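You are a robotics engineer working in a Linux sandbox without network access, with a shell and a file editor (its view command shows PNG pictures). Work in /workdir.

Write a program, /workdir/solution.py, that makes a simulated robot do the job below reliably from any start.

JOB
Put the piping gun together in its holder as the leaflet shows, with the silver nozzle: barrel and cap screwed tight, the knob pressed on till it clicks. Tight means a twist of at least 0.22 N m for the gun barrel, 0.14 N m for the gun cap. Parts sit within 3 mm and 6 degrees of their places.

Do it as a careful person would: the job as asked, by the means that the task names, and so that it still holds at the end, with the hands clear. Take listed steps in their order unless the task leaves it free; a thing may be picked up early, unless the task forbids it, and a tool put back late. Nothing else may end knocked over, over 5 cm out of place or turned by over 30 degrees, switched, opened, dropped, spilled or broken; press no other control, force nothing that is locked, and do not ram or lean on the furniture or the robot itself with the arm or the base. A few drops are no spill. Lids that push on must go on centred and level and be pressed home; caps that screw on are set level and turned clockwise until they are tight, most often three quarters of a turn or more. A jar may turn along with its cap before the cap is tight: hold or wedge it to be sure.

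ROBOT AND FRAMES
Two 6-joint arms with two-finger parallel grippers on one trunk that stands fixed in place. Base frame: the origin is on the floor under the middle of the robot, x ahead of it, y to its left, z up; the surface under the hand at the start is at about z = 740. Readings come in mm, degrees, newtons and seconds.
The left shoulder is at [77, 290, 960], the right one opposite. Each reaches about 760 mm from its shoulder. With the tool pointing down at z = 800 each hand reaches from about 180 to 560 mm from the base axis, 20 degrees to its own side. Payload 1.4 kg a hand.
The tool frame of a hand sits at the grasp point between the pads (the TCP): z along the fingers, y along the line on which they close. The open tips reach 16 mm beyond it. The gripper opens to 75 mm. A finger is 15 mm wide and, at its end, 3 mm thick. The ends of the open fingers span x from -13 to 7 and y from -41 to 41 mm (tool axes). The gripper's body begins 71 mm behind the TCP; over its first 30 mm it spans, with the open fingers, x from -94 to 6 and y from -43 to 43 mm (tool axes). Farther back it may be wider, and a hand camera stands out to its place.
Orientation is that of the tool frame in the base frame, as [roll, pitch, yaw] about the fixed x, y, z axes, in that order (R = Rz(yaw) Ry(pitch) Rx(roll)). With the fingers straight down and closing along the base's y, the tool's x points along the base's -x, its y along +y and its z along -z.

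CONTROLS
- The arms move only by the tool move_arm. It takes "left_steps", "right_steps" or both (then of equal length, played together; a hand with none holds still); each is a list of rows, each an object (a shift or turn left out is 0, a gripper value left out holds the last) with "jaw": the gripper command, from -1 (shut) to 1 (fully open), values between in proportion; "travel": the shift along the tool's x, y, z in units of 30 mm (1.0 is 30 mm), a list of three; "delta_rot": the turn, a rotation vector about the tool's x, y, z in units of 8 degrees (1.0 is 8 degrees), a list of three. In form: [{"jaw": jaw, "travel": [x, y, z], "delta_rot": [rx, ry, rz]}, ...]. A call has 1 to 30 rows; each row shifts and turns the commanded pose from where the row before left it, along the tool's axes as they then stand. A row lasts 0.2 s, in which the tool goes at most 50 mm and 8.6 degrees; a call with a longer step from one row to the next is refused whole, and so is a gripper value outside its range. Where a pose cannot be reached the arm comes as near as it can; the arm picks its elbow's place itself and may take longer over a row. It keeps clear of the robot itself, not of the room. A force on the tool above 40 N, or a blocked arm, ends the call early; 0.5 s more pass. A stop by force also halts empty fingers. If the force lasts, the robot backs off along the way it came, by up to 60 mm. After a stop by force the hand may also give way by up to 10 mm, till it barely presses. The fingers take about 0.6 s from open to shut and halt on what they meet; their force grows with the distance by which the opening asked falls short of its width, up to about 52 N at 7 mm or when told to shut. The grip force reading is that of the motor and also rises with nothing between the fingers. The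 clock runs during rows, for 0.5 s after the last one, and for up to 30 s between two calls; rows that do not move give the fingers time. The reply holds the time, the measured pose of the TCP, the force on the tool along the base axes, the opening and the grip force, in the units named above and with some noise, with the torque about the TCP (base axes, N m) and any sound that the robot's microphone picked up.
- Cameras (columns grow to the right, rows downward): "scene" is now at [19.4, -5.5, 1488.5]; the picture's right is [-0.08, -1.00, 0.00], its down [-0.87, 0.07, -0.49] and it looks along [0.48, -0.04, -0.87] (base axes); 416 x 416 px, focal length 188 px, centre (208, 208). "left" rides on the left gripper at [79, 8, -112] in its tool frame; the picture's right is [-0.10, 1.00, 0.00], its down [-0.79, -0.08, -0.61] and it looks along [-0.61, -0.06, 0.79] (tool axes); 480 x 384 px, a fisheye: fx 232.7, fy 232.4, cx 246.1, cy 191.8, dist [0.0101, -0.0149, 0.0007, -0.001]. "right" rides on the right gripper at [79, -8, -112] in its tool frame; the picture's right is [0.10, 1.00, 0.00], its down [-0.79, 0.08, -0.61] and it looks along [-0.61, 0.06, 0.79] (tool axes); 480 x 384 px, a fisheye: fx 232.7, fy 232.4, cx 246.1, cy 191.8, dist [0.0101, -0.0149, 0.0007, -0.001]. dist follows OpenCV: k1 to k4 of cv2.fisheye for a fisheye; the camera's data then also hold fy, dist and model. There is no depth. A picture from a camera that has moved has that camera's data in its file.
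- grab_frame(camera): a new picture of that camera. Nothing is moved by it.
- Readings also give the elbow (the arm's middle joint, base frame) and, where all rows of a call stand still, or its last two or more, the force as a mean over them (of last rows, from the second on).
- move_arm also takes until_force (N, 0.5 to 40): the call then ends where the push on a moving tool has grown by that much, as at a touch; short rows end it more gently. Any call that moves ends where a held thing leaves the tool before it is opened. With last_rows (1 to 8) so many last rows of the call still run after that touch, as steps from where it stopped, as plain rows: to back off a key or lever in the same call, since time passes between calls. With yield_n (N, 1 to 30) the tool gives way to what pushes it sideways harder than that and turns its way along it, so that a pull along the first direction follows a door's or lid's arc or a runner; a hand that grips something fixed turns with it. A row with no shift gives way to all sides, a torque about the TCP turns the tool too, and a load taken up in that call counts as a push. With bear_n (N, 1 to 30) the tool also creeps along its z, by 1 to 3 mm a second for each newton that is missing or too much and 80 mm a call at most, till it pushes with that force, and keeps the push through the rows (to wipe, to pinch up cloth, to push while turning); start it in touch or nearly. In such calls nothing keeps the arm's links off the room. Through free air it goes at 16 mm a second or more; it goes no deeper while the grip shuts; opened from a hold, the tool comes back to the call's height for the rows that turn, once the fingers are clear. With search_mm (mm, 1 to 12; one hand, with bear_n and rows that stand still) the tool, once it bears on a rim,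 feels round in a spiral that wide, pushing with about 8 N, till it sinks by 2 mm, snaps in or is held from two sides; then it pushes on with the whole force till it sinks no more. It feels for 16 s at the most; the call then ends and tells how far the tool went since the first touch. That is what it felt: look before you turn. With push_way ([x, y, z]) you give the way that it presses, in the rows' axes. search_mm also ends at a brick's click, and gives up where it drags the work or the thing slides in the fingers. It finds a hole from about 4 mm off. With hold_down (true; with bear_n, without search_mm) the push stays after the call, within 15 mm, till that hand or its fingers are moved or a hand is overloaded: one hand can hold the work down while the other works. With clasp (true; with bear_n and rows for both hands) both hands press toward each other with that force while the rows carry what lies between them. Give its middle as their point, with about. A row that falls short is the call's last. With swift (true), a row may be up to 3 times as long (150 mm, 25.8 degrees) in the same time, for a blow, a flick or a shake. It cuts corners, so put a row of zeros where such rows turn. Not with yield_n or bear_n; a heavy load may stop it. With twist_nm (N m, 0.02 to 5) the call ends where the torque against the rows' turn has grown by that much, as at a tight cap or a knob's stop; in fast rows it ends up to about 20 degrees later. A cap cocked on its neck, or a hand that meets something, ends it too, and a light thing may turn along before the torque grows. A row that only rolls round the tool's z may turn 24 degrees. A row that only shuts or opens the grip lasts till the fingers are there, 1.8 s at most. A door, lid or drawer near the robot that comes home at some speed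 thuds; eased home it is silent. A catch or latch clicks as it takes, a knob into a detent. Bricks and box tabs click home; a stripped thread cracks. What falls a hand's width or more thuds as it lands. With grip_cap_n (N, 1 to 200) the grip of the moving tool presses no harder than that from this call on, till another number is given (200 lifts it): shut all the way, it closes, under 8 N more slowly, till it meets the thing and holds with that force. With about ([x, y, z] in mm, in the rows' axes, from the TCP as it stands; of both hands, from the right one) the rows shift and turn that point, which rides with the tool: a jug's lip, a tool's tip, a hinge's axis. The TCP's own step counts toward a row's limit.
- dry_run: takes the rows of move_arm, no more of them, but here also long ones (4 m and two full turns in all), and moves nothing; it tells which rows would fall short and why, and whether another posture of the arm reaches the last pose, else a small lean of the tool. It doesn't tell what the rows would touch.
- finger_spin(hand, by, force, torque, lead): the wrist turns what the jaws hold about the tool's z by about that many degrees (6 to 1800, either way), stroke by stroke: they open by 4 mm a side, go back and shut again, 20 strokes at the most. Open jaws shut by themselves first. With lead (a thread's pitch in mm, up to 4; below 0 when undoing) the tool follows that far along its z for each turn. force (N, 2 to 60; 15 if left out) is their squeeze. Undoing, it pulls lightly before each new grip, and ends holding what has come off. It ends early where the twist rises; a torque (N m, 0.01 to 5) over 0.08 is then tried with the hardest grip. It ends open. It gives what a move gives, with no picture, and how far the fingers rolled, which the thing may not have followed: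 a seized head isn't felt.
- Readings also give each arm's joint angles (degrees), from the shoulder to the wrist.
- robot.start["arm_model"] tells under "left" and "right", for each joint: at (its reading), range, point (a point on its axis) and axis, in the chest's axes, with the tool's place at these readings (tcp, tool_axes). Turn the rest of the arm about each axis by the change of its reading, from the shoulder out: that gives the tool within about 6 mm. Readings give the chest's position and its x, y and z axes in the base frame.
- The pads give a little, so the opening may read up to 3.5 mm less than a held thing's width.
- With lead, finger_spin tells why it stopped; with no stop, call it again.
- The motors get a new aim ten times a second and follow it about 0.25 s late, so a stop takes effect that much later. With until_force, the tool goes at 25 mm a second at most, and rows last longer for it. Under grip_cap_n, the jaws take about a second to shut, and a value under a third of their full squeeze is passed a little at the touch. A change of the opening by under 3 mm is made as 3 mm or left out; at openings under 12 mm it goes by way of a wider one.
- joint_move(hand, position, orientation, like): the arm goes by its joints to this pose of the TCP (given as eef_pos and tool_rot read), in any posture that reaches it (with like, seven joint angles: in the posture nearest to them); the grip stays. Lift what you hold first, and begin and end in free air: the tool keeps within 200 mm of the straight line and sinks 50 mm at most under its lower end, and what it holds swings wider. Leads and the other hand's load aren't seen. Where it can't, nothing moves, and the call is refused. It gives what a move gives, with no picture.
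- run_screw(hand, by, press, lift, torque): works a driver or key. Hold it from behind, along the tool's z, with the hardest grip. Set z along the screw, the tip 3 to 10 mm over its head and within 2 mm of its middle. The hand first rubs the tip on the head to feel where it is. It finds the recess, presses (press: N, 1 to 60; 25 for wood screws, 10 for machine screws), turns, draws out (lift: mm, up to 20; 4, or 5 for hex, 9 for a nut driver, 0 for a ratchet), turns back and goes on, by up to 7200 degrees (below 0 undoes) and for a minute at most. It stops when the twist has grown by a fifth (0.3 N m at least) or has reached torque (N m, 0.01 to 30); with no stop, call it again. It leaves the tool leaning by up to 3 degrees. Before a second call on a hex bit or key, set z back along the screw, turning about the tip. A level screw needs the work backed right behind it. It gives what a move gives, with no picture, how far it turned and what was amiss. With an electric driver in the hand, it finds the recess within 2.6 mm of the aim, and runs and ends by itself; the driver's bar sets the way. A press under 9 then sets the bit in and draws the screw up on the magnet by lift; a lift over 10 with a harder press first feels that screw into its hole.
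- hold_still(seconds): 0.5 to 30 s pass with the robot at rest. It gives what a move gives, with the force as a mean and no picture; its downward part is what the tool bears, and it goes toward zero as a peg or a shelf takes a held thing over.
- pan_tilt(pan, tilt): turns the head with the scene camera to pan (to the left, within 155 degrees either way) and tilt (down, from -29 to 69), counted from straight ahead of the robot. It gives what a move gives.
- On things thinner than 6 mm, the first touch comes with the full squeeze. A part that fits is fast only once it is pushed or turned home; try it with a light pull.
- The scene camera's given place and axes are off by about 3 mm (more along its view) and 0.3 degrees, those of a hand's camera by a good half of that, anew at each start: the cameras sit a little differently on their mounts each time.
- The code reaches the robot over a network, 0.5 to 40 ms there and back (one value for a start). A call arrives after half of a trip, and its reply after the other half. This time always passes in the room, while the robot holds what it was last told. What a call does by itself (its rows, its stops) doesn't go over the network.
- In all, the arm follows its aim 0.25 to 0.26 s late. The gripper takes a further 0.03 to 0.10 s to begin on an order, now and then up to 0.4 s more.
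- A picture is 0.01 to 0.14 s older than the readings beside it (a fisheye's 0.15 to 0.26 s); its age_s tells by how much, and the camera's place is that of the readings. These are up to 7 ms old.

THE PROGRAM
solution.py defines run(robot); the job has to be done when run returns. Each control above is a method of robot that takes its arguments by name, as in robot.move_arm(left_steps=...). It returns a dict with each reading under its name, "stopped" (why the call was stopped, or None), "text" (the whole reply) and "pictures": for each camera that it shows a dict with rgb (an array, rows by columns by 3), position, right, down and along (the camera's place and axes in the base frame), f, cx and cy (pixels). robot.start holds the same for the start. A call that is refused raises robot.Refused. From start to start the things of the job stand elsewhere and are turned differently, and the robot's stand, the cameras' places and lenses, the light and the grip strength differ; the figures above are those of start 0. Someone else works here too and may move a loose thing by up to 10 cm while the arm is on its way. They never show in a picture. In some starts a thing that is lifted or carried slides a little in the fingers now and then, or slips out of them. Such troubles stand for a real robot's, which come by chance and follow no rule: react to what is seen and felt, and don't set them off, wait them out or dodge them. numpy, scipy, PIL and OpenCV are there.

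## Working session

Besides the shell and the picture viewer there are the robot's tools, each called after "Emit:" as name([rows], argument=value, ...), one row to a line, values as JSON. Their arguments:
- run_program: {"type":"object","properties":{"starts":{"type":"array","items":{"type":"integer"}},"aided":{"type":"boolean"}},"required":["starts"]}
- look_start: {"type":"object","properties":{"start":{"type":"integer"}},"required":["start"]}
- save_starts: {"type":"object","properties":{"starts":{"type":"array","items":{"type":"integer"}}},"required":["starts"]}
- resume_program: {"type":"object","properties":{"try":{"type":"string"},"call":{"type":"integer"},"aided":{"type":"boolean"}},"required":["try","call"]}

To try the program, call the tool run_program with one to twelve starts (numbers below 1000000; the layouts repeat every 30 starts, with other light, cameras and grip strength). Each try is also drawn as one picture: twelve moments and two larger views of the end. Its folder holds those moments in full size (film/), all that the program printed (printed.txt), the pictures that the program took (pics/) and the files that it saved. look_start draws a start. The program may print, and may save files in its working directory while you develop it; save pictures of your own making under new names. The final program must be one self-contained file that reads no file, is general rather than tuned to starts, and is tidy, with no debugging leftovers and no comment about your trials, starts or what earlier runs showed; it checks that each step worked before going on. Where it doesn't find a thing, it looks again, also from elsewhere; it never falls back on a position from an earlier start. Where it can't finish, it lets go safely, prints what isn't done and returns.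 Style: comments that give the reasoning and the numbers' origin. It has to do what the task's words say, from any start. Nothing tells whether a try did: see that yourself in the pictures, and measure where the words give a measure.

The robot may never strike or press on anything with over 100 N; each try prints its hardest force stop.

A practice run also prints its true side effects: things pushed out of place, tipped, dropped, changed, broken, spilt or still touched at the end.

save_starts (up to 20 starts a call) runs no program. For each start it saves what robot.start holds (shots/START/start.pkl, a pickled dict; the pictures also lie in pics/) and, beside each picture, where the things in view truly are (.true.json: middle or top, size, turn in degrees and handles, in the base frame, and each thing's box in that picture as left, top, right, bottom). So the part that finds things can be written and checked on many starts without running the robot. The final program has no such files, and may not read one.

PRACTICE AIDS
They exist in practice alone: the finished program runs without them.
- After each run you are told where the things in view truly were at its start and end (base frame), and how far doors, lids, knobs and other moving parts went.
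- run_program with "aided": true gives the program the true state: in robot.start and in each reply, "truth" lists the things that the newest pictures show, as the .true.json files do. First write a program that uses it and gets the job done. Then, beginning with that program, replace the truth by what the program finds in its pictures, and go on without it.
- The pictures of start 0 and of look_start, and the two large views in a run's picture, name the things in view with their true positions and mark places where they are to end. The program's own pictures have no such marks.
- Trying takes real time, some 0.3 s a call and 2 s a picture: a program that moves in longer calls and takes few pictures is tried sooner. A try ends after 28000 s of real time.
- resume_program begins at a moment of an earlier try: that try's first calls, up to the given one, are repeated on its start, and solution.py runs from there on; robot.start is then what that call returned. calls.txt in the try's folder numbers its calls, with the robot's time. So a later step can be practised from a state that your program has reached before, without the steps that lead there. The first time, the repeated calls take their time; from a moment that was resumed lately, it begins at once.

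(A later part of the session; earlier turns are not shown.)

```bash
cd /workdir && sed -n 305,555p src/80_job.py
```

```text
            return shift(picture.on_level(pixel, middle[2]) - middle) @ way

        by_edges = ranked(picture.best_of(name, grid(24, 2) @ at_pixel(way), self.gun())
                          for way in resting_poses(name, 15))
        guesses = ([pose for pose in by_colour if is_lying(pose)][:4] + [pose for _, pose in by_edges[:3]]
                   + [pose for pose in by_colour if not is_lying(pose)][:4])
        options = [self.judge(view, name, guess) for guess in guesses]
        if name in MOUTHS:
            options.append(self.judge(view, name, best(options)[1].pose @ end_for_end(name)))
        if by_colour and best(options)[1].score < .42:
            tint = view.tint(name)
            propped = ranked(view.match(name, at_pixel(way), tint) for way in propped_poses(name))
            options += [self.judge(view, name, guess, propped=True)
                        for guess in [pose for _, pose in propped[:12]] + [self.places[name]]]
        _, fit, overlap = next((option for option in ranked(options)
                                if not self.is_neighbour(view, name, *option[1:])), (0, None, 0))
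        if overlap < .4 or fit.score < .3 or view.table_around(name, fit.pose) < .3:
            return None
        if name != "barrel":
            return fit.pose
        (merit, pose), (other, _) = ranked(
            (end.score + picture.last_line(end.pose, self.places) / 2, end.pose)
            for end in (fit, self.fit_at_rest(picture, name, fit.pose @ end_for_end(name), 2)))
        return pose if merit - other > .06 else None

    def inspect(self, name):
        """Measures from close by where a loose part is and which way up; tells whether it is there.

        If it does not rest as the parts are laid out, two views have to agree. Of a short part that
        lies, the second has to show an end: the nozzle's mouth, else the one toward the robot.
        """
        facing, seen = Z, False
        for look in range(5):
            guess = self.places[name]
            target = middle_of(name, guess)
            arm = self.look_at(target, 85 + .6 * length_of(name), name, facing=facing)
            pose = arm and self.recognise(arm.look(), name, target)
            if pose is None:
                if look and not seen:
                    break
                continue
            self.places[name], axis = pose, pose[:3, 2]
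            agree = norm(middle_of(name, pose) - target) < 8 and angle_between(axis, guess[:3, 2]) < 15
            telling = name not in MOUTHS or abs(top_toward(name, pose, self.eyes[-1])) > .4
            if as_laid_out(name, pose) or seen and agree and telling:
                return True
            seen = True
            if is_lying(pose) and name in ("nozzle", *MOUTHS):
                facing = Z + axis * (1 if name == "nozzle" else -1.5 * np.sign(axis[0]))
        return False

    def search(self, name):
        """Likely poses of a part: by the head's camera, then by the hands' over each patch of the table."""
        last = self.places.get(name)
        for _, pose in self.survey().get(name, [])[:2]:
            yield pose
        if last is not None and self.off_axis(last) > 40:
            yield shift(0, 0, min(0, TABLE + 20 - last[2, 3])) @ last
        for offset in ((90, 0), (60, -190), (60, 190), (-130, -190), (-130, 190), (-130, 0)):
            arm = self.look_at(self.home(0)[:3, 3] + (*offset, 0), 190, name, pitches=(-10, 20))
            if not arm:
                continue
            view = Colours(arm.look(), self.bench.open_cells)
            self.leave_out_gun(view)
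            for _, pose in view.assign(self.missing(), self.places["holder"]).get(name, [])[:1]:
                yield pose

    def find(self, name):
        for pose in self.search(name):
            self.places[name] = pose
            if self.inspect(name):
                return
        raise Trouble(f"the {name} is nowhere to be seen")

    def measure_load(self, arm, picture):
        """Updates the held part's pose in the hand.

        Its weight, or a push from below, slides it up or down but hardly swings it about the pads.
        The camera cannot well tell a swing from a shift, so the fit is told as much.
        """
        name, tool = arm.holds, picture.pose @ inverse(arm.model.lens())
        if not arm.spans(arm.span):
            raise Trouble(f"the {name} has slipped out")
        A, up = adjoint(inverse(arm.taken) @ shift(PINCH)), unit(tool[2, :3] * (1, 0, 1))
        slide = A @ np.r_[3 * up, 0, 0, 0]
        doubt = A @ spread(2.5, 1.5, 2.5, 1, 1.5, 1) @ A.T + np.outer(slide, slide)
        slid = picture.best_of(name, tool @ shift(np.outer(np.arange(-9, 9.1, 1.5), up)) @ arm.taken, {})[1]
        fits = [picture.fit(name, tool @ arm.taken, doubt, {}, start) for start in (tool @ arm.held, slid)]
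        fit = max(fits, key=lambda fit: fit.score)
        if fit.score > .3:
            arm.held = inverse(tool) @ fit.pose

    def measure_on_gun(self, arm, name):
        """Looks for a part on the gun's axis; notes its pose and tells whether it is there."""
        picture, part = arm.look(), PARTS[name]
        self.check_on_holder(arm, picture)
        heights = np.arange(part.seat - 3, (part.rest if part.twist else part.seat) + 10)
        start = picture.best_of(name, self.home(0) @ shift(np.outer(heights, Z)), self.places)[1]
        fit = picture.fit(name, start, world_doubt(start, middle_of(name, start), .7, .7, 1.5, 1.5, 1.5, 3),
                          self.places, reaches=(3, 2, 2, 1.5))
        there = fit.score > part.proof and (name != "nozzle" or picture.steel_in(self.places["collar"]))
        if there:
            self.places[name] = fit.pose
        return there

    def sits(self, name, highest):
        """Whether the part, as last measured, stands on the gun's axis no higher than that."""
        pose = self.places[name]
        return (self.off_axis(pose) < 2.5 and angle_between(pose[:3, 2], Z) < 4
                and pose[2, 3] - TABLE < highest)

    def confirm(self, name, highest, arm=None):
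        """Whether pictures show it sitting so: from where the arm is, else from two other places."""
        for k in range(arm is None, 3):
            if k:
                top = PARTS[name].seat + length_of(name)
                arm = self.look_at(carry(self.home(top), -10 * Z), 80, name,
                                   pitches=(-15, 10) if name == "nozzle" else (0, 30))
            if arm and self.measure_on_gun(arm, name) and self.sits(name, highest):
                return True
        return False


# ---------------------------------------------------------------- the job

class Job(Scout):

    # ---- choosing grips

    def grips(self, name, pose, pitches, holds, least):
        """(Cost, grip) of the best way to pinch a resting part, for each arm, lean and hold."""
        spun = pose
        if is_lying(pose) and name != "collar":
            spun = pose @ turn(2, heading(pose[2, :2]))      # so that one of the spins closes level
        for arm, pitch, (rank, hold) in product(self.arms, pitches, enumerate(holds)):
            if not can_shut(name, hold, pitch):
                continue
            tools = spun @ spins(name) @ pinch(hold, pitch)
            tools = tools[(tools[:, 2, 2] < -.45) & (np.abs(tools[:, 2, 1]) < .55)]
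            if not len(tools):
                continue
            eyes = carry(tools, arm.model.mount[:3, 3]) + 18 * Z
            blind, options = ramp(self.bench.view_gap(eyes, middle_of(name, pose), name), 12, 0), []
            for gap, penalty in ((11, 0), (5, 2.5)):         # the narrow opening is for a tight spot
                # Where the tips would touch the table, they take the part a little higher.
                width = opening(name, gap)
                tips = [(x, y, 16) for x in (-2, 7) for y in (-width / 2 - 3, width / 2 + 3)]
                lift = np.maximum(0, TABLE + 2 - carry(tools, tips)[..., 2].min(1))
                raised = shift(np.outer(lift, Z)) @ tools
                cost = self.bench.costs(arm, raised, 45, width, (name, "table"), least=least)
                cost += np.where(lift < 5, 3 * np.abs(tools[:, 2, 1]) + lift / 3 + 4 * blind, np.inf)
                grip = Grip(arm, raised[cost.argmin()], hold, width)
                options.append((-cost.min() - penalty - rank, grip))
            merit, found = best(options)
            if merit > -np.inf:
                yield -merit + abs(pitch - 20) / 35, found

    def approaches(self, arm, name, held):
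        """Tool poses that hold the part at rest on the gun, and what it costs to get there."""
        part = PARTS[name]
        tools = self.home(part.rest) @ spins(name) @ inverse(held)
        cost = self.bench.costs(arm, tools, part.clear + 20 - part.rest, opening(name, 7),
                                ("holder", name, *self.done))
        # The fingers may come close to the gun, but must not land on it before the part is in.
        balls = finger_balls(part.width)
        gaps = self.bench.distances(carry(shift(0, 0, part.slack) @ tools, balls[:, :3]))
        lands = np.any([gaps[other] < balls[:, 3] for other in ("holder", *self.done)], (0, 2))
        return tools, np.where(lands, np.inf, cost)

    def direct_grip(self, name, pose, least=2):
        """The grip that best takes a part from this pose to the gun, or None."""
        options = [(-cost - self.approaches(grip.arm, name, inverse(grip.tool) @ pose)[1].min(), grip)
                   for cost, grip in self.grips(name, pose, PITCHES, PARTS[name].holds, least)]
        return best([(-np.inf, None)] + options)[1]

    def parkings(self, arm, name, held, drop=0):
        """Poses on the table to which this grip can take the part, or to within drop; the best first."""
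        ways = [(way, is_lying(way) + 9 * is_upturned(way)) for way in resting_poses(name, 30)
                if name != "nozzle" or way[2, 2] < .7]                       # its tip is no stand
        # Between its camera and its body the hand cannot quite turn an upturned part on to its side.
        ways += [(way, 4) for way in toppling_poses(name)]
        options = []
        for spot, (way, penalty) in product(self.bench.free_spots(name, (400, 170 * arm.side)), ways):
            poses = shift(*spot, 0) @ way @ turn(2, np.arange(0, 360, 10))
            poses = poses[(poses @ inverse(held))[:, 2, 2] < -.45]
            if len(poses):
                tools = shift(0, 0, drop) @ poses @ inverse(held)
                cost = self.bench.costs(arm, tools, 45 - drop, opening(name), (name, "table"))
                cost += 6 * np.abs(tools[:, 2, 1]) + penalty
                options.append((-cost.min(), poses[cost.argmin()]))
        return [pose for merit, pose in ranked(options)[:12] if merit > -np.inf]

    def choose_grip(self, name):
        """A grip that takes the part to the gun, or else one that lays it down in a better way, or None.

        The hand's outline is drawn some 4 mm too wide, which is given up where nothing else will do.
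        """
        pose, holds, spare = self.places[name], PARTS[name].holds + PARTS[name].lifts, None
        for least in (2, -4):
            grip = self.direct_grip(name, pose, least)
            if grip:
                return grip
            for _, grip in ranked((-cost, grip) for cost, grip in
                                  self.grips(name, pose, range(-165, 181, 15), holds, least))[:16]:
                poses = self.parkings(grip.arm, name, inverse(grip.tool) @ pose)
                if any(is_upturned(pose) > is_upturned(parked) or self.direct_grip(name, parked)
                       for parked in poses):
                    return grip
                if poses and not spare:
                    spare = grip
        return spare

    def in_the_way(self, name):
        """The loose part without which this one could be taken, or None."""
        here = middle_of(name, self.places[name])
        loose = [other for other in self.places if other not in ("holder", name, *self.done)]
        for other in sorted(loose, key=lambda other: norm(middle_of(other, self.places[other]) - here))[:2]:
            pose = self.places.pop(other)
            helps = self.choose_grip(name)
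            self.places[other] = pose
            if helps and self.choose_grip(other):
                return other

    def plan_nudge(self, name):
        """The arm, its pose with shut fingers behind a part, and the way that gives the part most room."""
        middle, body = middle_of(name, self.places[name]), carry(self.places[name], skin(name)[::20])
        options = [(-np.inf, None, None, None)]
        for way in turn(2, np.arange(0, 360, 15))[:, :3, 0]:
            slid = body + np.linspace(0, NUDGE - 15, 6)[:, None, None] * way
            gaps = self.bench.gaps(slid, name).min(1)
            if gaps.min() < gaps[0] - 3 or not on_map(self.bench.open_cells, middle + 2 * NUDGE * way):
                continue
            behind = (*(middle + way * (((body - middle) @ way).min() - 15))[:2], TABLE + 7)
            for arm in self.arms:
                tools = self.viewpoints(arm, behind, ((2, 0, 16), 0), 60, tilt=15, pitches=(-40, 30))
                cost = np.max([self.bench.costs(arm, shift(k * NUDGE * way) @ tools, 45, 0, ("table", name))
                               for k in (0, .5, 1)] + [self.bench.costs(arm, tools, 45, 0, ("table",))], 0)
                options.append((gaps[-1] / 5 - cost.min(), arm, tools[cost.argmin()], way))
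        return best(options)[1:]

    # ---- picking and placing

    def make_room(self, name):
        """For a part that no grip takes: lays aside another one, or else pushes it out of its corner."""
        other = self.in_the_way(name)
        if other and self.inspect(other):
            return self.put_down(self.pick(other))
        arm, tool, way = self.plan_nudge(name)
        if arm:
            self.travel(arm, shift(0, 0, 45) @ tool, 0)
            arm.slide(shift(0, 0, 8) @ tool)
```

```bash
cd /workdir && cat src/00_head.py src/10_geometry.py src/30_shapes.py src/90_run.py
```

```text
"""Puts the piping gun together in its holder, in the leaflet's order: collar, silver nozzle (tip
down), barrel (screwed tight), plunger, cap (screwed tight), green sleeve, knob (till it clicks).

The hands truly lie some millimetres and degrees from where they are read, and the parts fit within
about a millimetre. So all is measured from the holder, with the hands' own cameras:

1. The head's camera finds the holder and the loose parts by their colours and outlines.
2. Each hand looks at the holder from six sides, which calibrates its arm.
3. Each part is looked at from close by, pinched, measured in the fingers, lowered on to the gun by
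   feel, fastened where that is asked, and checked in a picture before the next one is begun.

A step that fails raises Trouble. The part is then sought afresh, wherever and however it now lies.
Lengths are in mm and angles in degrees; poses are 4 x 4 matrices, in the base frame unless told.
"""
from contextlib import suppress
from copy import copy
from dataclasses import dataclass
from functools import cache, cached_property
from itertools import product

import cv2
import numpy as np
from scipy import ndimage
from scipy.sparse import csgraph
from scipy.spatial.transform import Rotation

X, Y, Z = np.eye(3)


# ---------------------------------------------------------------- rigid motions

def norm(v):
    return np.linalg.norm(v, axis=-1)


def unit(v):
    v = np.asarray(v, float)
    return v / (norm(v)[..., None] + 1e-12)


def wrap(angle, period=360):
    return (angle + period / 2) % period - period / 2


def ramp(value, low, high):
    return np.clip((value - low) / (high - low), 0, 1)


def shift(*p):
    """Pure translation(s), given as a vector or as x, y, z."""
    p = np.asarray(p[0] if len(p) == 1 else p, float)
    T = np.tile(np.eye(4), p.shape[:-1] + (1, 1))
    T[..., :3, 3] = p
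    return T


def turn(axis, angle):
    """Rotation(s) about the coordinate axis 0, 1 or 2."""
    a = np.radians(angle)
    T = np.tile(np.eye(4), np.shape(a) + (1, 1))
    i, j = (axis + 1) % 3, (axis + 2) % 3
    T[..., i, i] = T[..., j, j] = np.cos(a)
    T[..., j, i], T[..., i, j] = np.sin(a), -np.sin(a)
    return T


def frame(R, p=(0, 0, 0)):
    T = np.eye(4)
    T[:3, :3], T[:3, 3] = R, p
    return T


def inverse(T):
    out = np.array(T)
    out[..., :3, :3] = np.swapaxes(T[..., :3, :3], -1, -2)
    out[..., :3, 3] = -(T[..., :3, :3] * T[..., :3, 3:]).sum(-2)
    return out


def carry(T, points):
    """Points, given in the frame(s) T, in the outer frame."""
    points = np.asarray(points, float)
    if T.ndim > 2 and points.ndim > 1:
        return points @ np.swapaxes(T[..., :3, :3], -1, -2) + T[..., None, :3, 3]
    return (points @ T[:3, :3].T if T.ndim == 2 else T[..., :3, :3] @ points) + T[..., :3, 3]


def motion(x):
    """The motion with the shift x[:3] and the rotation vector x[3:]."""
    return frame(cv2.Rodrigues(np.radians(np.asarray(x[3:], float)))[0], x[:3])


def amounts(T):
    """The inverse of motion()."""
    return np.r_[T[:3, 3], Rotation.from_matrix(T[:3, :3]).as_rotvec(degrees=True)]


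def adjoint(T):
    """Takes a small motion from the frame T into the outer frame."""
    A = np.zeros((6, 6))
    A[:3, :3] = A[3:, 3:] = T[:3, :3]
    A[:3, 3:] = np.radians(np.cross(T[:3, 3], T[:3, :3].T).T)
    return A


def swing(a, b):
    """The least rotation that takes the direction a to the direction b."""
    c = np.cross(a, b)
    return motion(np.r_[0, 0, 0, unit(c) * np.degrees(np.arctan2(norm(c), np.dot(a, b)))])


def angle_between(a, b):
    return np.degrees(np.arccos(np.clip((unit(a) * unit(b)).sum(-1), -1, 1)))


def heading(v):
    return np.degrees(np.arctan2(v[..., 1], v[..., 0]))


def spread(*deviations):
    return np.diag(np.square(np.array(deviations, float)))


def ranked(options):
    """Options (merit, ...), the best first."""
    return sorted(options, key=lambda option: -option[0])


def best(options):
    return ranked(options)[0]


# ---------------------------------------------------------------- shapes of the things

class Shape:
    """What a camera sees of a thing (its edges), what it hides, and the room that it takes.

    lines: (from, to[, facing]); rings: (radius, z[, 1 or -1 if only its near or far half shows]);
    stripes: dark rings painted on the side; flanks: (r0, z0, r1, z1), outlines of a cone;
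    inside: tells which points lie in the material; blocks: (centre, half size, is round).
    """

    def __init__(self, inside, blocks, lines=(), rings=(), stripes=(), flanks=(), pitch=1.5):
        self.inside, self.blocks, self.flanks, self.pitch = inside, blocks, flanks, pitch
        rows = []
        for a, b, *facing in lines:
            a, b = np.array(a, float), np.array(b, float)
            for t in self.stations(norm(b - a)):
                rows.append([*(a + t * (b - a)), *unit(b - a), *(facing or [(0, 0, 0)])[0], 0])
        for dark, group in enumerate((rings, stripes)):
            for r, z, *half in group:
                for a in np.linspace(0, 2 * np.pi, int(2 * np.pi * r / pitch), endpoint=False):
                    out = np.array([np.cos(a), np.sin(a), 0])
                    rows.append([*(r * out + z * Z), *np.cross(Z, out), *out * sum(half), dark])
        self.rows = np.array(rows)

    def stations(self, length):
        return np.linspace(0, 1, max(2, int(length / self.pitch)) + 2)[1:-1]

    def edges(self, eye):
        """Points, directions and stripe marks of the edges that face the eye."""
        rows = [self.rows[((eye - self.rows[:, :3]) * self.rows[:, 6:9]).sum(1) >= 0]]
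        for r0, z0, r1, z1 in self.flanks:
            c = (r0 + (r1 - r0) * (eye[2] - z0) / (z1 - z0)) / (np.hypot(*eye[:2]) + 1e-9)
            for sign in (-1, 1) if abs(c) < 1 else ():
                a = np.arctan2(eye[1], eye[0]) + sign * np.arccos(c)
                out = np.array([np.cos(a), np.sin(a), 0])
                low, high = r0 * out + z0 * Z, r1 * out + z1 * Z
                rows.append([[*(low + t * (high - low)), *unit(high - low), 0, 0, 0, 0]
                             for t in self.stations(z1 - z0)])
        rows = np.vstack(rows)
        return rows[:, :3], rows[:, 3:6], rows[:, 9] > 0


def turned(profile, blocks, trim=None, **edges):
    """A round part from its (r, z) section; blocks are (radius, z from, z to)."""
    # The section is drawn at 4 cells a mm and shrunk by 0.5 mm, so an edge does not hide itself.
    grid = np.zeros((600, 140), np.uint8)
    cv2.fillPoly(grid, [np.round((np.array(profile) + [0, 2]) * 64).astype(np.int32)], 1, shift=4)
    grid = cv2.erode(grid, np.ones((5, 5), np.uint8), borderType=cv2.BORDER_REPLICATE) > 0

    def inside(P):
        i = np.clip((P[..., 2] * 4 + 8.5).astype(int), 0, 599)
        j = np.minimum((np.hypot(P[..., 0], P[..., 1]) * 4 + .5).astype(int), 139)
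        return grid[i, j] & trim(P) if trim else grid[i, j]

    return Shape(inside, [((0, 0, (a + b) / 2), (r, r, (b - a) / 2), True) for r, a, b in blocks],
                 **edges)


def rectangle(x, y):
    return np.array([(x, y), (-x, y), (-x, -y), (x, -y)])


def hexagon(across):
    a = np.radians(np.arange(0, 360, 60))
    return across / np.sqrt(3) * np.c_[np.cos(a), np.sin(a)]


def across_flats(P):
    x, y = np.abs(P[..., 0]), np.abs(P[..., 1])
    return np.maximum(2 * y, np.sqrt(3) * x + y)


def loop(corners, z):
    return [((*a, z), (*b, z)) for a, b in zip(corners, np.roll(corners, 1, 0))]


def posts(corners, z0, z1):
    return [((*a, z0), (*a, z1)) for a in corners]


def holder_shape():
    """A foot plate with two ears, two walls, and a top plate with a six-sided pocket and a hole."""
    def inside(P):
        x, y, z = np.abs(P[..., 0]), np.abs(P[..., 1]), P[..., 2]
        top = ((np.maximum(x, y) < 35.5) & (z > 43.4) & (z < 57.2) & (np.hypot(x, y) > 16.2)
               & ((z < 48.3) | (across_flats(P) > 51 + 2 * np.maximum(0, z - 55.1))))
        walls = (x < 33.2) & (y > 27.8) & (y < 34.2) & (z < 44)
        return top | walls | (z < 3.2) & ((x < 39.2) & (y < 44.2) | (x < 11.7) & (y < 66.5))

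    lines = (loop(rectangle(36, 36), 57.7) + posts(rectangle(36, 36), 42.9, 57.7)
             + loop(hexagon(53.9), 57.7) + loop(hexagon(50), 55.6)
             + posts(rectangle(33.7, 34.7), 3.7, 42.9) + posts(rectangle(33.7, 27.3), 3.7, 42.9))
    for s in (-1, 1):
        lines.append(((36 * s, -36, 42.9), (36 * s, 36, 42.9)))
        # Of a thin plate's two edges only the one that borders on the table is sharp.
        for a, b, out, thick in (((39.8 * s, -44.8), (39.8 * s, 44.8), s * X, 3.7),
                                 ((12.2, 44.8 * s), (39.8, 44.8 * s), s * Y, 3.7),
                                 ((-12.2, 44.8 * s), (-39.8, 44.8 * s), s * Y, 3.7),
                                 ((-12.2, 67 * s), (12.2, 67 * s), s * Y, 3),
                                 ((12.2, 44.8 * s), (12.2, 67 * s), X, 3),
                                 ((-12.2, 44.8 * s), (-12.2, 67 * s), -X, 3)):
            lines += [((*a, 0), (*b, 0), out), ((*a, thick), (*b, thick), -out)]
    return Shape(inside, [((0, 0, 29), (36, 36, 28.7), False), ((0, 0, 2), (40, 45, 2), False),
                          ((0, 0, 3), (12, 67, 4), False)],
                 lines, rings=[(15.7, 48.7), (15.7, 42.9)], pitch=2)


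# Sizes in mm, from edge fits to the hand cameras' pictures. A part's z runs up its axis from its
# lower end, as it sits in the finished gun.
SHAPES = {
    "holder": holder_shape(),
    "collar": turned(
        [(15, 0), (30, 0), (30, 23.6), (22.4, 23.6), (20.6, 22.9), (20.6, 4), (15, 4)], [(27, 0, 23.6)],
        trim=lambda P: across_flats(P) < 48,
        lines=loop(hexagon(49), 0) + loop(hexagon(49), 23.6) + posts(hexagon(49), 0, 23.6),
        rings=[(22.4, 23.6, 1), (20.5, 22.9, -1), (15, 4, 1), (15, 0, -1)]),
    "nozzle": turned(
        [(4.6, 0), (6.1, 0), (14.2, 31.1), (19.5, 31.1), (19.5, 32.8), (12.3, 32.8)],
        [(8, 0, 10), (11, 10, 20), (14, 20, 31), (19.5, 31, 33)],
        rings=[(19.5, 32.8), (19.5, 31.1, 1), (12.3, 32.8), (6.1, 0)], flanks=[(6.1, 0, 14.2, 31.1)]),
    "barrel": turned(
        [(0, 0), (20.2, 0), (20.2, 89.5), (0, 89.5)], [(20, 0, 90)],
        rings=[(19.4, 0, -1), (19.4, 89.5, -1), (20.2, 1.7, 1), (20.2, 19.8), (20.2, 77.6),
               (20.2, 87.2, 1), (13, 0), (19, 89.5)],
        stripes=[(20.25, z) for z in (30, 40, 50, 60, 70)], flanks=[(20.2, 1.7, 20.2, 87.2)]),
    "plunger": turned(
        [(0, 0), (14.5, 0), (16.8, 2.3), (16.8, 13.8), (6, 13.8), (6, 134), (0, 134)],
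        [(17, 0, 14), (6, 14, 135)],
        rings=[(14.5, 0), (16.8, 13.8), (4.8, 133.7, -1)], stripes=[(17.1, 7.2)],
        flanks=[(16.7, 2.3, 16.7, 13.8), (6, 13.8, 6, 133)]),
    "cap": turned(
        [(21, 0), (25.9, 0), (25.9, 16), (23.9, 17.3), (6.5, 17.3), (6.5, 15), (21, 15)],
        [(26, 0, 18)],
        rings=[(25.9, 0), (23.9, 17.3, -1), (6.5, 17.3)], flanks=[(25.9, 0, 25.9, 16)]),
    "sleeve": turned(
        [(6.6, 0), (11.4, 0), (11.4, 21.9), (7, 21.9), (6.6, 21)], [(11.5, 0, 22)],
        rings=[(11.3, 0), (11.4, 21.9), (7, 21.9, 1), (6.6, 21, -1)],
        flanks=[(11.3, 0, 11.4, 21.9)], pitch=1),
    "knob": turned(
        [(0, 0), (12.3, 0), (12.3, 9.2), (16.9, 9.2), (16.9, 19.1), (14, 22.2), (0, 22.2)],
        [(12.5, 0, 9), (17, 9, 23)],
        rings=[(12.3, 0), (16.9, 9.2), (16.9, 19.1), (14, 22.2)],
        flanks=[(16.9, 9.2, 16.9, 19.1), (12.3, 0, 12.3, 9.2)], pitch=1),
}


def run(robot):
    job = Job(robot)
    for step in (job.assemble, job.withdraw):
        try:
            step()
        except Exception as trouble:         # whatever ends the job, the hands are to get clear
            print(f"Stopped: {trouble}.")
    left = job.missing()
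    print(f"Not done: {', '.join(left)}." if left else "The piping gun is put together.")
```

```bash
cd /workdir && cat src/40_camera.py src/60_survey.py
```

```text
# ---------------------------------------------------------------- pictures

# Corners of one finger in the tool's frame, y counted outward from its pad.
FINGER = np.array([(7, 0, 16), (7, 3, 16), (-2, 0, 16), (-2, 3, 16), (7, 7, -15), (7, 24, -54),
                   (7, 24, -70), (7, 0, -70), (-62, 0, -64), (-62, 24, -64), (-19, 0, -3)], float)
SIGHT_STEPS = np.cumsum(np.linspace(1, 3.5, 60))     # mm along a line of sight, to test what hides


def camera_pose(data):
    axes = np.c_[data["right"], data["down"], data["along"]]
    return frame(Rotation.from_matrix(axes).as_matrix(), data["position"])


@dataclass
class Fit:
    pose: np.ndarray
    information: np.ndarray      # of a small motion in the thing's own frame
    score: float                 # share of the expected edges that were found, 0 to 1


class Picture:
    def __init__(self, data):
        self.rgb = data["rgb"].astype(np.float32)
        self.pose = camera_pose(data)
        self.dist = data.get("dist")
        self.focal = np.array([data["f"], data.get("fy", data["f"])])
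        self.centre = np.array([data["cx"], data["cy"]]) - .5    # counted from pixel centres
        self.usable = np.zeros(self.rgb.shape[:2], np.uint8)
        self.usable[3:-3, 3:-3] = 1
        if self.dist is not None:                                # a fisheye's corners are black
            v, u = np.indices(self.usable.shape)
            self.usable[np.hypot(u - self.centre[0], v - self.centre[1]) > 238] = 0

    def bent(self, angle):
        # Beyond the lens's field (1.4 rad) the polynomial would fold back into the picture.
        return np.polyval([*self.dist[::-1], 1], np.minimum(angle, 1.4) ** 2)

    def pixels(self, points):
        P = carry(inverse(self.pose), points)
        if self.dist is None:
            return P[..., :2] / np.maximum(P[..., 2:], 1e-6) * self.focal + self.centre
        r = np.hypot(P[..., 0], P[..., 1]) + 1e-9
        angle = np.arctan2(r, P[..., 2])
        return P[..., :2] * (angle * self.bent(angle) / r)[..., None] * self.focal + self.centre

    def rays(self, uv):
        m = (np.asarray(uv, float) - self.centre) / self.focal
        if self.dist is None:
            ahead = np.ones_like(m[..., :1])
        else:
            angle = d = norm(m)[..., None] + 1e-9
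            for _ in range(5):
                angle = d / self.bent(angle)
            m, ahead = m / d * np.sin(angle), np.cos(angle)
        return unit(np.concatenate([m, ahead], -1)) @ self.pose[:3, :3].T

    def on_level(self, uv, z):
        """The points at the height z that these pixels show."""
        d, eye = self.rays(uv), self.pose[:3, 3]
        return eye + d * ((z - eye[2]) / np.minimum(d[..., 2], -1e-3))[..., None]

    def colours(self, uv):
        return cv2.remap(self.rgb, uv.astype(np.float32), None, cv2.INTER_CUBIC,
                         borderMode=cv2.BORDER_REPLICATE)

    @staticmethod
    def lookup(image, uv):
        i = np.clip(np.round(uv).astype(int), 0, np.array(image.shape[1::-1]) - 1)
        return image[i[..., 1], i[..., 0]]

    def hide_fingers(self, tool, width):
        hand = np.zeros_like(self.usable)
        hand[262:] = 1                                           # the gripper's body
        for side in (-1, 1):
            P = (FINGER + Y * width / 2) * [1, side, 1]
            P = np.vstack([(P[:, None] * t + P * (1 - t)).reshape(-1, 3) for t in (.25, .5)])
            outline = cv2.convexHull(np.round(self.pixels(carry(tool, P))).astype(np.int32))
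            cv2.fillConvexPoly(hand, outline, 1)
        self.usable[cv2.dilate(hand, np.ones((7, 7), np.uint8)) > 0] = 0

    def in_sight(self, name, pose, others):
        """The edges of a thing that neither it, the fingers nor the others (name: pose) hide."""
        shape, eye = SHAPES[name], carry(inverse(pose), self.pose[:3, 3])
        P, D, stripe = shape.edges(eye)
        keep = np.flatnonzero(self.lookup(self.usable, self.pixels(carry(pose, P))))
        sight = P[keep, None] + unit(eye - P[keep])[:, None] * SIGHT_STEPS[:, None]
        hidden = shape.inside(sight).any(1)
        for other, place in others.items():
            if other != name and norm(place[:3, 3] - pose[:3, 3]) < 260:
                hidden |= SHAPES[other].inside(carry(inverse(place) @ pose, sight)).any(1)
        keep = keep[~hidden]
        # Seen end on, the edges of a side crowd into a few pixels; there they count only once.
        cells = np.round(self.pixels(carry(pose, P[keep])) / 2) @ (1, 1e4)
        keep = keep[np.unique(cells, return_index=True)[1]]
        return P[keep], D[keep], stripe[keep]

    def traced(self, pose, P, D):
        """Pixels, directions and normals of edges in the picture."""
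        uv = self.pixels(carry(pose, P))
        along = unit(self.pixels(carry(pose, P + .2 * D)) - uv)
        return uv, along, along[..., ::-1] * [1, -1]

    @cached_property
    def grain(self):
        """Each pixel's edge direction as a tensor, faded out under 3 grey levels a pixel (noise)."""
        smooth = cv2.GaussianBlur(self.rgb, (0, 0), 1.2)
        gx, gy = cv2.Sobel(smooth, -1, 1, 0) / 8, cv2.Sobel(smooth, -1, 0, 1) / 8
        G = np.dstack([(gx * gx).mean(-1), (gx * gy).mean(-1), (gy * gy).mean(-1)])
        return G * (self.usable / (G[..., 0] + G[..., 2] + 9))[..., None]

    @cached_property
    def matt(self):
        """The picture with its hues brought out and its gleams cut off, which would pass for edges."""
        hue, light = 200 * np.log((self.rgb[..., 0] + 4) / (self.rgb[..., 2] + 4)), self.rgb.mean(-1)
        other = copy(self)
        other.rgb = np.dstack([hue, hue, np.minimum(light, cv2.medianBlur(light.astype(np.uint8), 41))])
        vars(other).pop("grain", None)
        return other

    def best_of(self, name, poses, others):
        """(Merit, pose) of the one among like poses whose edges lie best along the picture's."""
        middle = poses[len(poses) // 2]
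        P, D, stripe = self.in_sight(name, middle, others)
        P, D = P[~stripe], D[~stripe]
        if len(P) < 12:
            return -1, middle
        P, D = P[::len(P) // 120 + 1], D[::len(P) // 120 + 1]
        nx, ny = self.traced(middle, P, D)[2].T
        # Less 0.35 of the edge strength, so that clutter of all directions scores next to nothing.
        merit = (self.lookup(self.grain, self.pixels(carry(poses, P)))
                 * np.c_[nx * nx - .35, 2 * nx * ny, ny * ny - .35]).sum(-1).mean(-1)
        return merit.max(), poses[merit.argmax()]

    def nearest_edges(self, uv, along, normal, stripe, reach):
        """Offset along its normal, and weight, of the edge (or dark line) next to each point."""
        s = np.arange(-reach - 2, reach + 2.01, .5)
        across = uv[:, None] + normal[:, None] * s[:, None]
        c = sum(self.colours(across + k * along[:, None]) for k in (-1, 0, 1)) / 3
        step = np.sqrt(np.square(c[:, 4:-2] - c[:, 2:-4]).mean(-1))
        valley = np.minimum(c[:, 6:], c[:, :-6]).mean(-1) - c[:, 3:-3].mean(-1)
        strength, s = np.where(stripe[:, None], valley, step), s[4:-4]
        a, b, c = strength[:, :-2], strength[:, 1:-1], strength[:, 2:]
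        merit = ((b >= a) & (b > c)) * np.sqrt(np.maximum(b, 0)) * np.exp(-(s / reach) ** 2)
        at = np.arange(len(uv)), merit.argmax(1)
        a, b, c = a[at], b[at], c[at]
        weight = np.clip((b - 3) / 10, 0, 1) * (merit[at] > 0)
        peak = s[at[1]] + .25 * (a - c) / np.minimum(a - 2 * b + c, -1e-6)
        return np.where(weight > 0, peak, 0), weight

    def fit(self, name, guess, doubt, others, start=None, reaches=(6, 4, 3, 2, 2, 1.5)):
        """Moves a thing's edges onto the picture's; doubt is the covariance of the guess."""
        pose, prior = guess if start is None else start, np.linalg.inv(doubt)
        nudges = np.array([motion(x) for x in np.eye(6) * .02])
        for reach in reaches:
            P, D, stripe = self.in_sight(name, pose, others)
            if len(P) < 12:
                return Fit(guess, np.zeros((6, 6)), 0.)
            uv, along, normal = self.traced(pose, P, D)
            offset, weight = self.nearest_edges(uv, along, normal, stripe, reach)
            J = ((self.pixels(carry(pose @ nudges, P)) - uv) * normal).sum(-1).T / .02
            pull, x = prior @ amounts(inverse(guess) @ pose), np.zeros(6)
            for scale in reach * np.array([1, .6, .4, .3]):      # stray edges count less and less
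                w = weight / (1 + ((offset - J @ x) / scale) ** 2) ** 2
                information = J.T * w @ J
                x = np.linalg.solve(information + prior, J.T @ (w * offset) - pull)
            pose = pose @ motion(x)
        found = weight * (np.abs(offset - J @ x) < .8)
        found *= self.straight(uv + normal * offset[:, None], normal)
        return Fit(pose, information, float(found.sum() / max(len(P), 40)))    # a glimpse proves little

    def straight(self, uv, normal):
        """1 where the edges round a pixel run as expected, 0 on speckle, which has edges every way."""
        xx, xy, yy = self.lookup(cv2.GaussianBlur(self.grain, (0, 0), 1.5), uv).T
        nx, ny = normal.T
        return ramp((xx * nx * nx + 2 * xy * nx * ny + yy * ny * ny) / (xx + yy + 1e-9), .6, .85)

    def ring(self, pose, radius, z):
        """Logarithms of the colours along a circle round a thing's axis."""
        points = carry(pose @ turn(2, np.arange(0, 360, 15)), (radius, 0, z))
        return np.log(np.abs(self.colours(self.pixels(points)[None])[0]) + 4)

    def hollow(self, pose, inner, outer, z):
        """How much darker a thing's face at z is at one radius than at another, from 0 to 1."""
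        return ramp(np.mean(self.ring(pose, outer, z) - self.ring(pose, inner, z)), .05, .35)

    def steel_in(self, collar):
        """Whether the collar's floor is covered: steel mirrors only half of the pink round it."""
        floor, rim = (self.ring(collar, radius, z) @ (1, -1, 0) for radius, z in ((17, 5.5), (22.9, 23.6)))
        return np.percentile(floor, 20) < .88 * np.median(rim)

    def last_line(self, pose, others):
        """How plainly the barrel's line 20 mm from its top shows; there is none 20 from its foot."""
        P, D, stripe = self.in_sight("barrel", pose, others)
        last = stripe & (P[:, 2] > 65)
        if last.sum() < 8:
            return 0.
        return self.nearest_edges(*self.traced(pose, P[last], D[last]), stripe[last], 1.5)[1].mean()


# ---------------------------------------------------------------- finding things by colour

TABLE = 740.
MAP_ORIGIN, MAP_CELL, MAP_SIZE = np.array([0., -800.]), 4., (250, 400)   # what the arms can sweep
TINT = {"holder": "dark", "collar": "pink", "nozzle": "grey", "barrel": "white",
        "plunger": "white", "cap": "pink", "sleeve": "green", "knob": "pink"}
# A lying part, by its shape: the height of its origin over the table, and the slope of its axis.
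RIMS = {"collar": [(24.5, 0)], "nozzle": [(5.6, 23.3)], "barrel": [(20, 0)], "plunger": [(17, -4.7)],
        "cap": [(25.9, 0)], "sleeve": [(11.3, 0)], "knob": [(16.9, 0), (11, 26.6)]}
# Tilts at which an upturned part's middle is 10 degrees or more past the rim that it stood on.
TOPPLES = {"collar": 102, "nozzle": 108, "cap": 102, "knob": 102}


def map_cells():
    return MAP_ORIGIN + MAP_CELL * np.moveaxis(np.indices(MAP_SIZE), 0, -1)


def on_map(cells, points):
    return Picture.lookup(cells, (points[..., 1::-1] - MAP_ORIGIN[::-1]) / MAP_CELL)


def length_of(name):
    return max(centre[2] + half[2] for centre, half, _ in SHAPES[name].blocks)


def middle_of(name, pose):
    return carry(pose, Z * length_of(name) / 2)


def end_for_end(name):
    return shift(0, 0, length_of(name)) @ turn(1, 180)


def top_toward(name, pose, eye):
    """1 where a part's top faces the eye, -1 where its foot does, 0 where its side does."""
    return unit(eye - middle_of(name, pose)) @ pose[:3, 2]


def is_lying(pose):
    return abs(pose[2, 2]) < .7


def is_upturned(pose):
    return pose[2, 2] < -.7


def as_laid_out(name, pose):
    """Parts are laid out on the bare table, standing as they go into the gun; only the barrel lies."""
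    tilt, height = (90, 20) if name == "barrel" else (0, 0)
    return abs(angle_between(pose[:3, 2], Z) - tilt) < 5 and pose[2, 3] - TABLE < height + 7


def hull_points(block):
    centre, (x, y, z), is_round = block
    corners = hexagon(2 * x * .93) if is_round else rectangle(x, y)
    return np.vstack([np.c_[corners, np.full(len(corners), s * z)] for s in (-1, 1)]) + centre


def resting_poses(name, step):
    """The ways in which a thing can rest on the table, with its middle over the origin."""
    ways = [turn(2, a) for a in range(0, 180, step)] if name == "holder" else [np.eye(4)]
    if name not in ("holder", "plunger", "sleeve"):
        ways.append(end_for_end(name))
    for radius, slope in RIMS.get(name, ()):
        lying = shift(0, 0, radius) @ turn(1, 90 - slope) @ turn(2, 30)
        ways += [turn(2, a) @ lying for a in range(0, 360, step)]
    return [shift(*-middle_of(name, T)[:2], TABLE) @ T for T in ways]


def toppling_poses(name):
    """Ways to let go of an upturned part so that it falls on to its side, and not back."""
    ways = turn(2, np.arange(0, 360, 30)) @ turn(1, TOPPLES[name]) @ turn(2, 30) if name in TOPPLES else ()
    return [shift(*-middle_of(name, T)[:2], TABLE - carry(T, skin(name))[:, 2].min()) @ T for T in ways]


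def propped_poses(name):
    """Ways in which a fallen part may lean against something, or lie on the nozzle block, 20 high."""
    ways = [turn(2, a) @ turn(1, tilt) for tilt in range(0, 181, 15)
            for a in np.linspace(0, 360, 1 + int(24 * np.sin(np.radians(tilt))), endpoint=False)]
    return [shift(0, 0, TABLE + z - carry(T, skin(name))[:, 2].min()) @ T for T in ways for z in (0, 20)]


@cache
def skin(name):
    """Points all over a thing's surface."""
    grid = np.moveaxis(np.mgrid[-42:43:1.5, -69:70:1.5, -.8:137:1.5], 0, -1)
    solid = SHAPES[name].inside(grid)
    return grid[solid & ~ndimage.binary_erosion(solid)]


def tinted(name, pose):
    """The points of a thing that show its colour: a standing nozzle's cone mirrors the table."""
    points = skin(name)
    return carry(pose, points[points[:, 2] > 24] if name == "nozzle" and pose[2, 2] > .7 else points)


class Colours:
    """A picture's colours as ratios to the table's, which takes out the light's and the lens's cast."""

    def __init__(self, picture, ground):
        """ground: cells of the map that are bare table for the most part."""
        self.picture = picture
        self.zoom = 2 if picture.dist is None else .35           # makes a pixel about 2 mm
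        self.cell_pixels = self.pixels(np.dstack([map_cells(), np.full(MAP_SIZE, TABLE)]))
        usable, rgb = (cv2.resize(image, None, fx=self.zoom, fy=self.zoom,
                                  interpolation=cv2.INTER_LINEAR if self.zoom > 1 else cv2.INTER_AREA)
                       for image in (picture.usable, picture.rgb))
        self.seen = usable > 0
        sample = self.cell_pixels[ground & Picture.lookup(self.seen, self.cell_pixels)]
        if not len(sample):
            raise Trouble("the table is not in sight")
        glare = ramp(rgb.min(-1), 225, 245)                      # overexposed, so its hue is lost
        rgb = (rgb + 4) / np.median(Picture.lookup(rgb + 4, sample), 0)
        logs, wide = np.log(rgb), np.log(cv2.GaussianBlur(rgb, (0, 0), 3))
        light, red, blue = logs.mean(-1), logs[..., 0] - logs[..., 1], logs[..., 2] - logs[..., 1]
        # Against the blue-grey table, whose own ratios scatter by 0.02 and stay the same in shadow,
        # pink has red 0.5 and blue 0.1, green red -0.4, wood and gold blue -0.4 or less, and white,
        # steel and the holder red - blue 0.1 to 0.15. A black hole takes the hue of its rim.
        plain = ramp(red, .25, .15) * ramp(red, -.12, -.02) * ramp(blue, -.25, -.15)
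        plain_rim = ramp(norm(wide - wide.mean(-1, keepdims=True)), .25, .15)
        grey = np.maximum(plain * ramp(red - blue, .03, .11), glare)
        self.maps = {
            "table": ramp(np.hypot(red, blue), .085, .04) * ramp(light, -.7, -.45) * ramp(light, .35, .2),
            "pink": ramp(red, .12, .36) * ramp(blue, -.06, .02),
            "green": ramp(red, -.05, -.22),
            "white": grey * ramp(light, -.55, -.25),
            "dark": np.maximum(plain * ramp(light, -.3, -.5), plain_rim * ramp(light, -1, -1.2)),
            "grey": plain_rim * np.maximum(grey, ramp(light, -.5, -.8))}

    def pixels(self, points):
        return (self.picture.pixels(points) + .5) * self.zoom - .5

    def on_level(self, uv, z):
        return self.picture.on_level((uv + .5) / self.zoom - .5, z)

    def outline(self, name, pose, margin):
        mask = np.zeros(self.seen.shape, np.uint8)
        for centre, half, is_round in SHAPES[name].blocks:
            uv = self.pixels(carry(pose, hull_points((centre, np.add(half, margin), is_round))))
            cv2.fillConvexPoly(mask, cv2.convexHull(np.round(uv).astype(np.int32)), 1)
        return mask > 0

    def table_top(self):
        """Of the map's cells: those within the table's edges, and those of them that are covered."""
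        bare = (Picture.lookup(self.maps["table"], self.cell_pixels) > .5).astype(np.uint8)
        bare = cv2.morphologyEx(bare, cv2.MORPH_OPEN, np.ones((3, 3), np.uint8))
        _, labels, stats, _ = cv2.connectedComponentsWithStats(bare)
        if len(stats) < 2:
            raise Trouble("the table is not in sight")
        cells = cv2.findNonZero((labels == 1 + stats[1:, cv2.CC_STAT_AREA].argmax()).astype(np.uint8))
        # What hides a corner of the table lies outside the hull, but within the rectangle.
        shapes = cv2.convexHull(cells), np.int32(cv2.boxPoints(cv2.minAreaRect(cells)))
        hull, box = (ndimage.binary_erosion(cv2.fillConvexPoly(0 * bare, corners, 1), iterations=2)
                     for corners in shapes)
        return hull, box & (bare == 0)

    def keep_to(self, cells):
        """Leaves out all that lies off these cells of the map."""
        v, u = np.indices(self.seen.shape)
        self.seen &= on_map(cells, self.on_level(np.dstack([u, v]), TABLE))

    def table_around(self, name, pose):
        """The share of bare table in a band round a thing's outline."""
        band = self.outline(name, pose, 16) & ~self.outline(name, pose, 6) & self.seen
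        return self.maps["table"][band].sum() / (band.sum() + 1)

    def tint(self, name):
        return (self.maps[TINT[name]] * self.seen).astype(np.float32)

    def match(self, name, pose, tint, reach=12):
        """Slides a thing's outline over its colour: the best overlap (Dice's, 0 to 1) and its pose."""
        points = tinted(name, pose)
        uv, middle = self.pixels(points), points.mean(0)
        corner = np.floor(uv.min(0)).astype(int) - 5
        size = np.ceil(uv.max(0)).astype(int) + 6 - corner
        if size.max() > 250:
            return 0., pose
        shape = np.zeros(size[::-1], np.float32)
        shape[tuple(np.round(uv - corner).astype(int).T[::-1])] = 1
        shape = cv2.morphologyEx(shape, cv2.MORPH_CLOSE, np.ones((2, 2)))
        around = cv2.dilate(shape, np.ones((9, 9)))
        shape = cv2.GaussianBlur(shape, (0, 0), 1)
        colour, seen = (cv2.warpAffine(image, np.c_[np.eye(2), reach - corner], tuple(size + 2 * reach))
                        for image in (tint, self.seen.astype(np.float32)))
        # What is out of sight counts as half a miss.
        both, theirs, ours = (cv2.matchTemplate(a, b, cv2.TM_CCORR) for a, b in (
            (colour, shape), (colour * colour, around), (.5 + .5 * seen, shape * shape)))
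        overlap = 2 * both / (theirs + ours)
        moved = np.array(np.unravel_index(overlap.argmax(), overlap.shape))[::-1] - reach
        return float(overlap.max()), shift(
            self.on_level(self.pixels(middle) + moved, middle[2]) - middle) @ pose

    def patches(self, name, step):
        """For each patch of a thing's colour: (overlap, pose) of each way in which it might rest there."""
        tint = self.tint(name)
        centre, (radius, _, _), _ = max(SHAPES[name].blocks, key=lambda block: block[1][0])
        # Less the glow of its surroundings, or a small patch would be lost beside a large one.
        glow = cv2.GaussianBlur(tint, (0, 0), radius / 5) - .6 * cv2.GaussianBlur(tint, (0, 0), radius / 2)
        v, u = np.nonzero((glow == cv2.dilate(glow, np.ones((13, 13)))) & (glow > .07))
        ways = [(way, carry(way, centre)) for way in resting_poses(name, step)]
        for k in np.argsort(-glow[v, u])[:24]:
            pixel = np.array([u[k], v[k]])
            yield [self.match(name, shift(self.on_level(pixel, bulk[2]) - bulk) @ way, tint)
                   for way, bulk in ways]

    def likeness(self, name, overlap, pose):
        """From above the collar and the nozzle are dark inside, and the cap, as pink and wide, is not."""
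        if not as_laid_out(name, pose):
            return .7 * overlap
        if name == "cap":
            return overlap * (1 - .5 * self.picture.hollow(pose, 12, 21, 17))
        mouth = {"collar": (9, 23, 23), "nozzle": (3, 16, 33)}.get(name)
        return overlap * (.5 + .5 * self.picture.hollow(pose, *mouth)) if mouth else overlap

    def candidates(self, name):
        """(Likeness, pose) of a thing at each patch of its colour, the best first."""
        found = [best((self.likeness(name, *way), way[1]) for way in ways)
                 for ways in self.patches(name, 15 if name in ("holder", "barrel", "plunger") else 45)]
        return ranked(item for item in found if item[0] > .3)

    def assign(self, names, holder):
        """name: its candidates, less those that another thing explains better."""
        def nearness(pose):          # the gun's parts lie round the holder; the mill's begin 490 from it
            return np.interp(norm((pose - holder)[:2, 3]), (350, 480, 500), (1, .75, 0))

        left = {name: ranked((score * nearness(pose), pose) for score, pose in self.candidates(name)
                             if nearness(pose)) for name in names}
        done = {}
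        while any(left.values()):
            name = max(left, key=lambda n: left[n][0][0] if left[n] else 0)
            done[name] = left.pop(name)
            taken = self.outline(name, done[name][0][1], 2)
            left = {n: [c for c in found if Picture.lookup(
                taken, self.pixels(tinted(n, c[1]))).mean() < .5] for n, found in left.items()}
        return done
```

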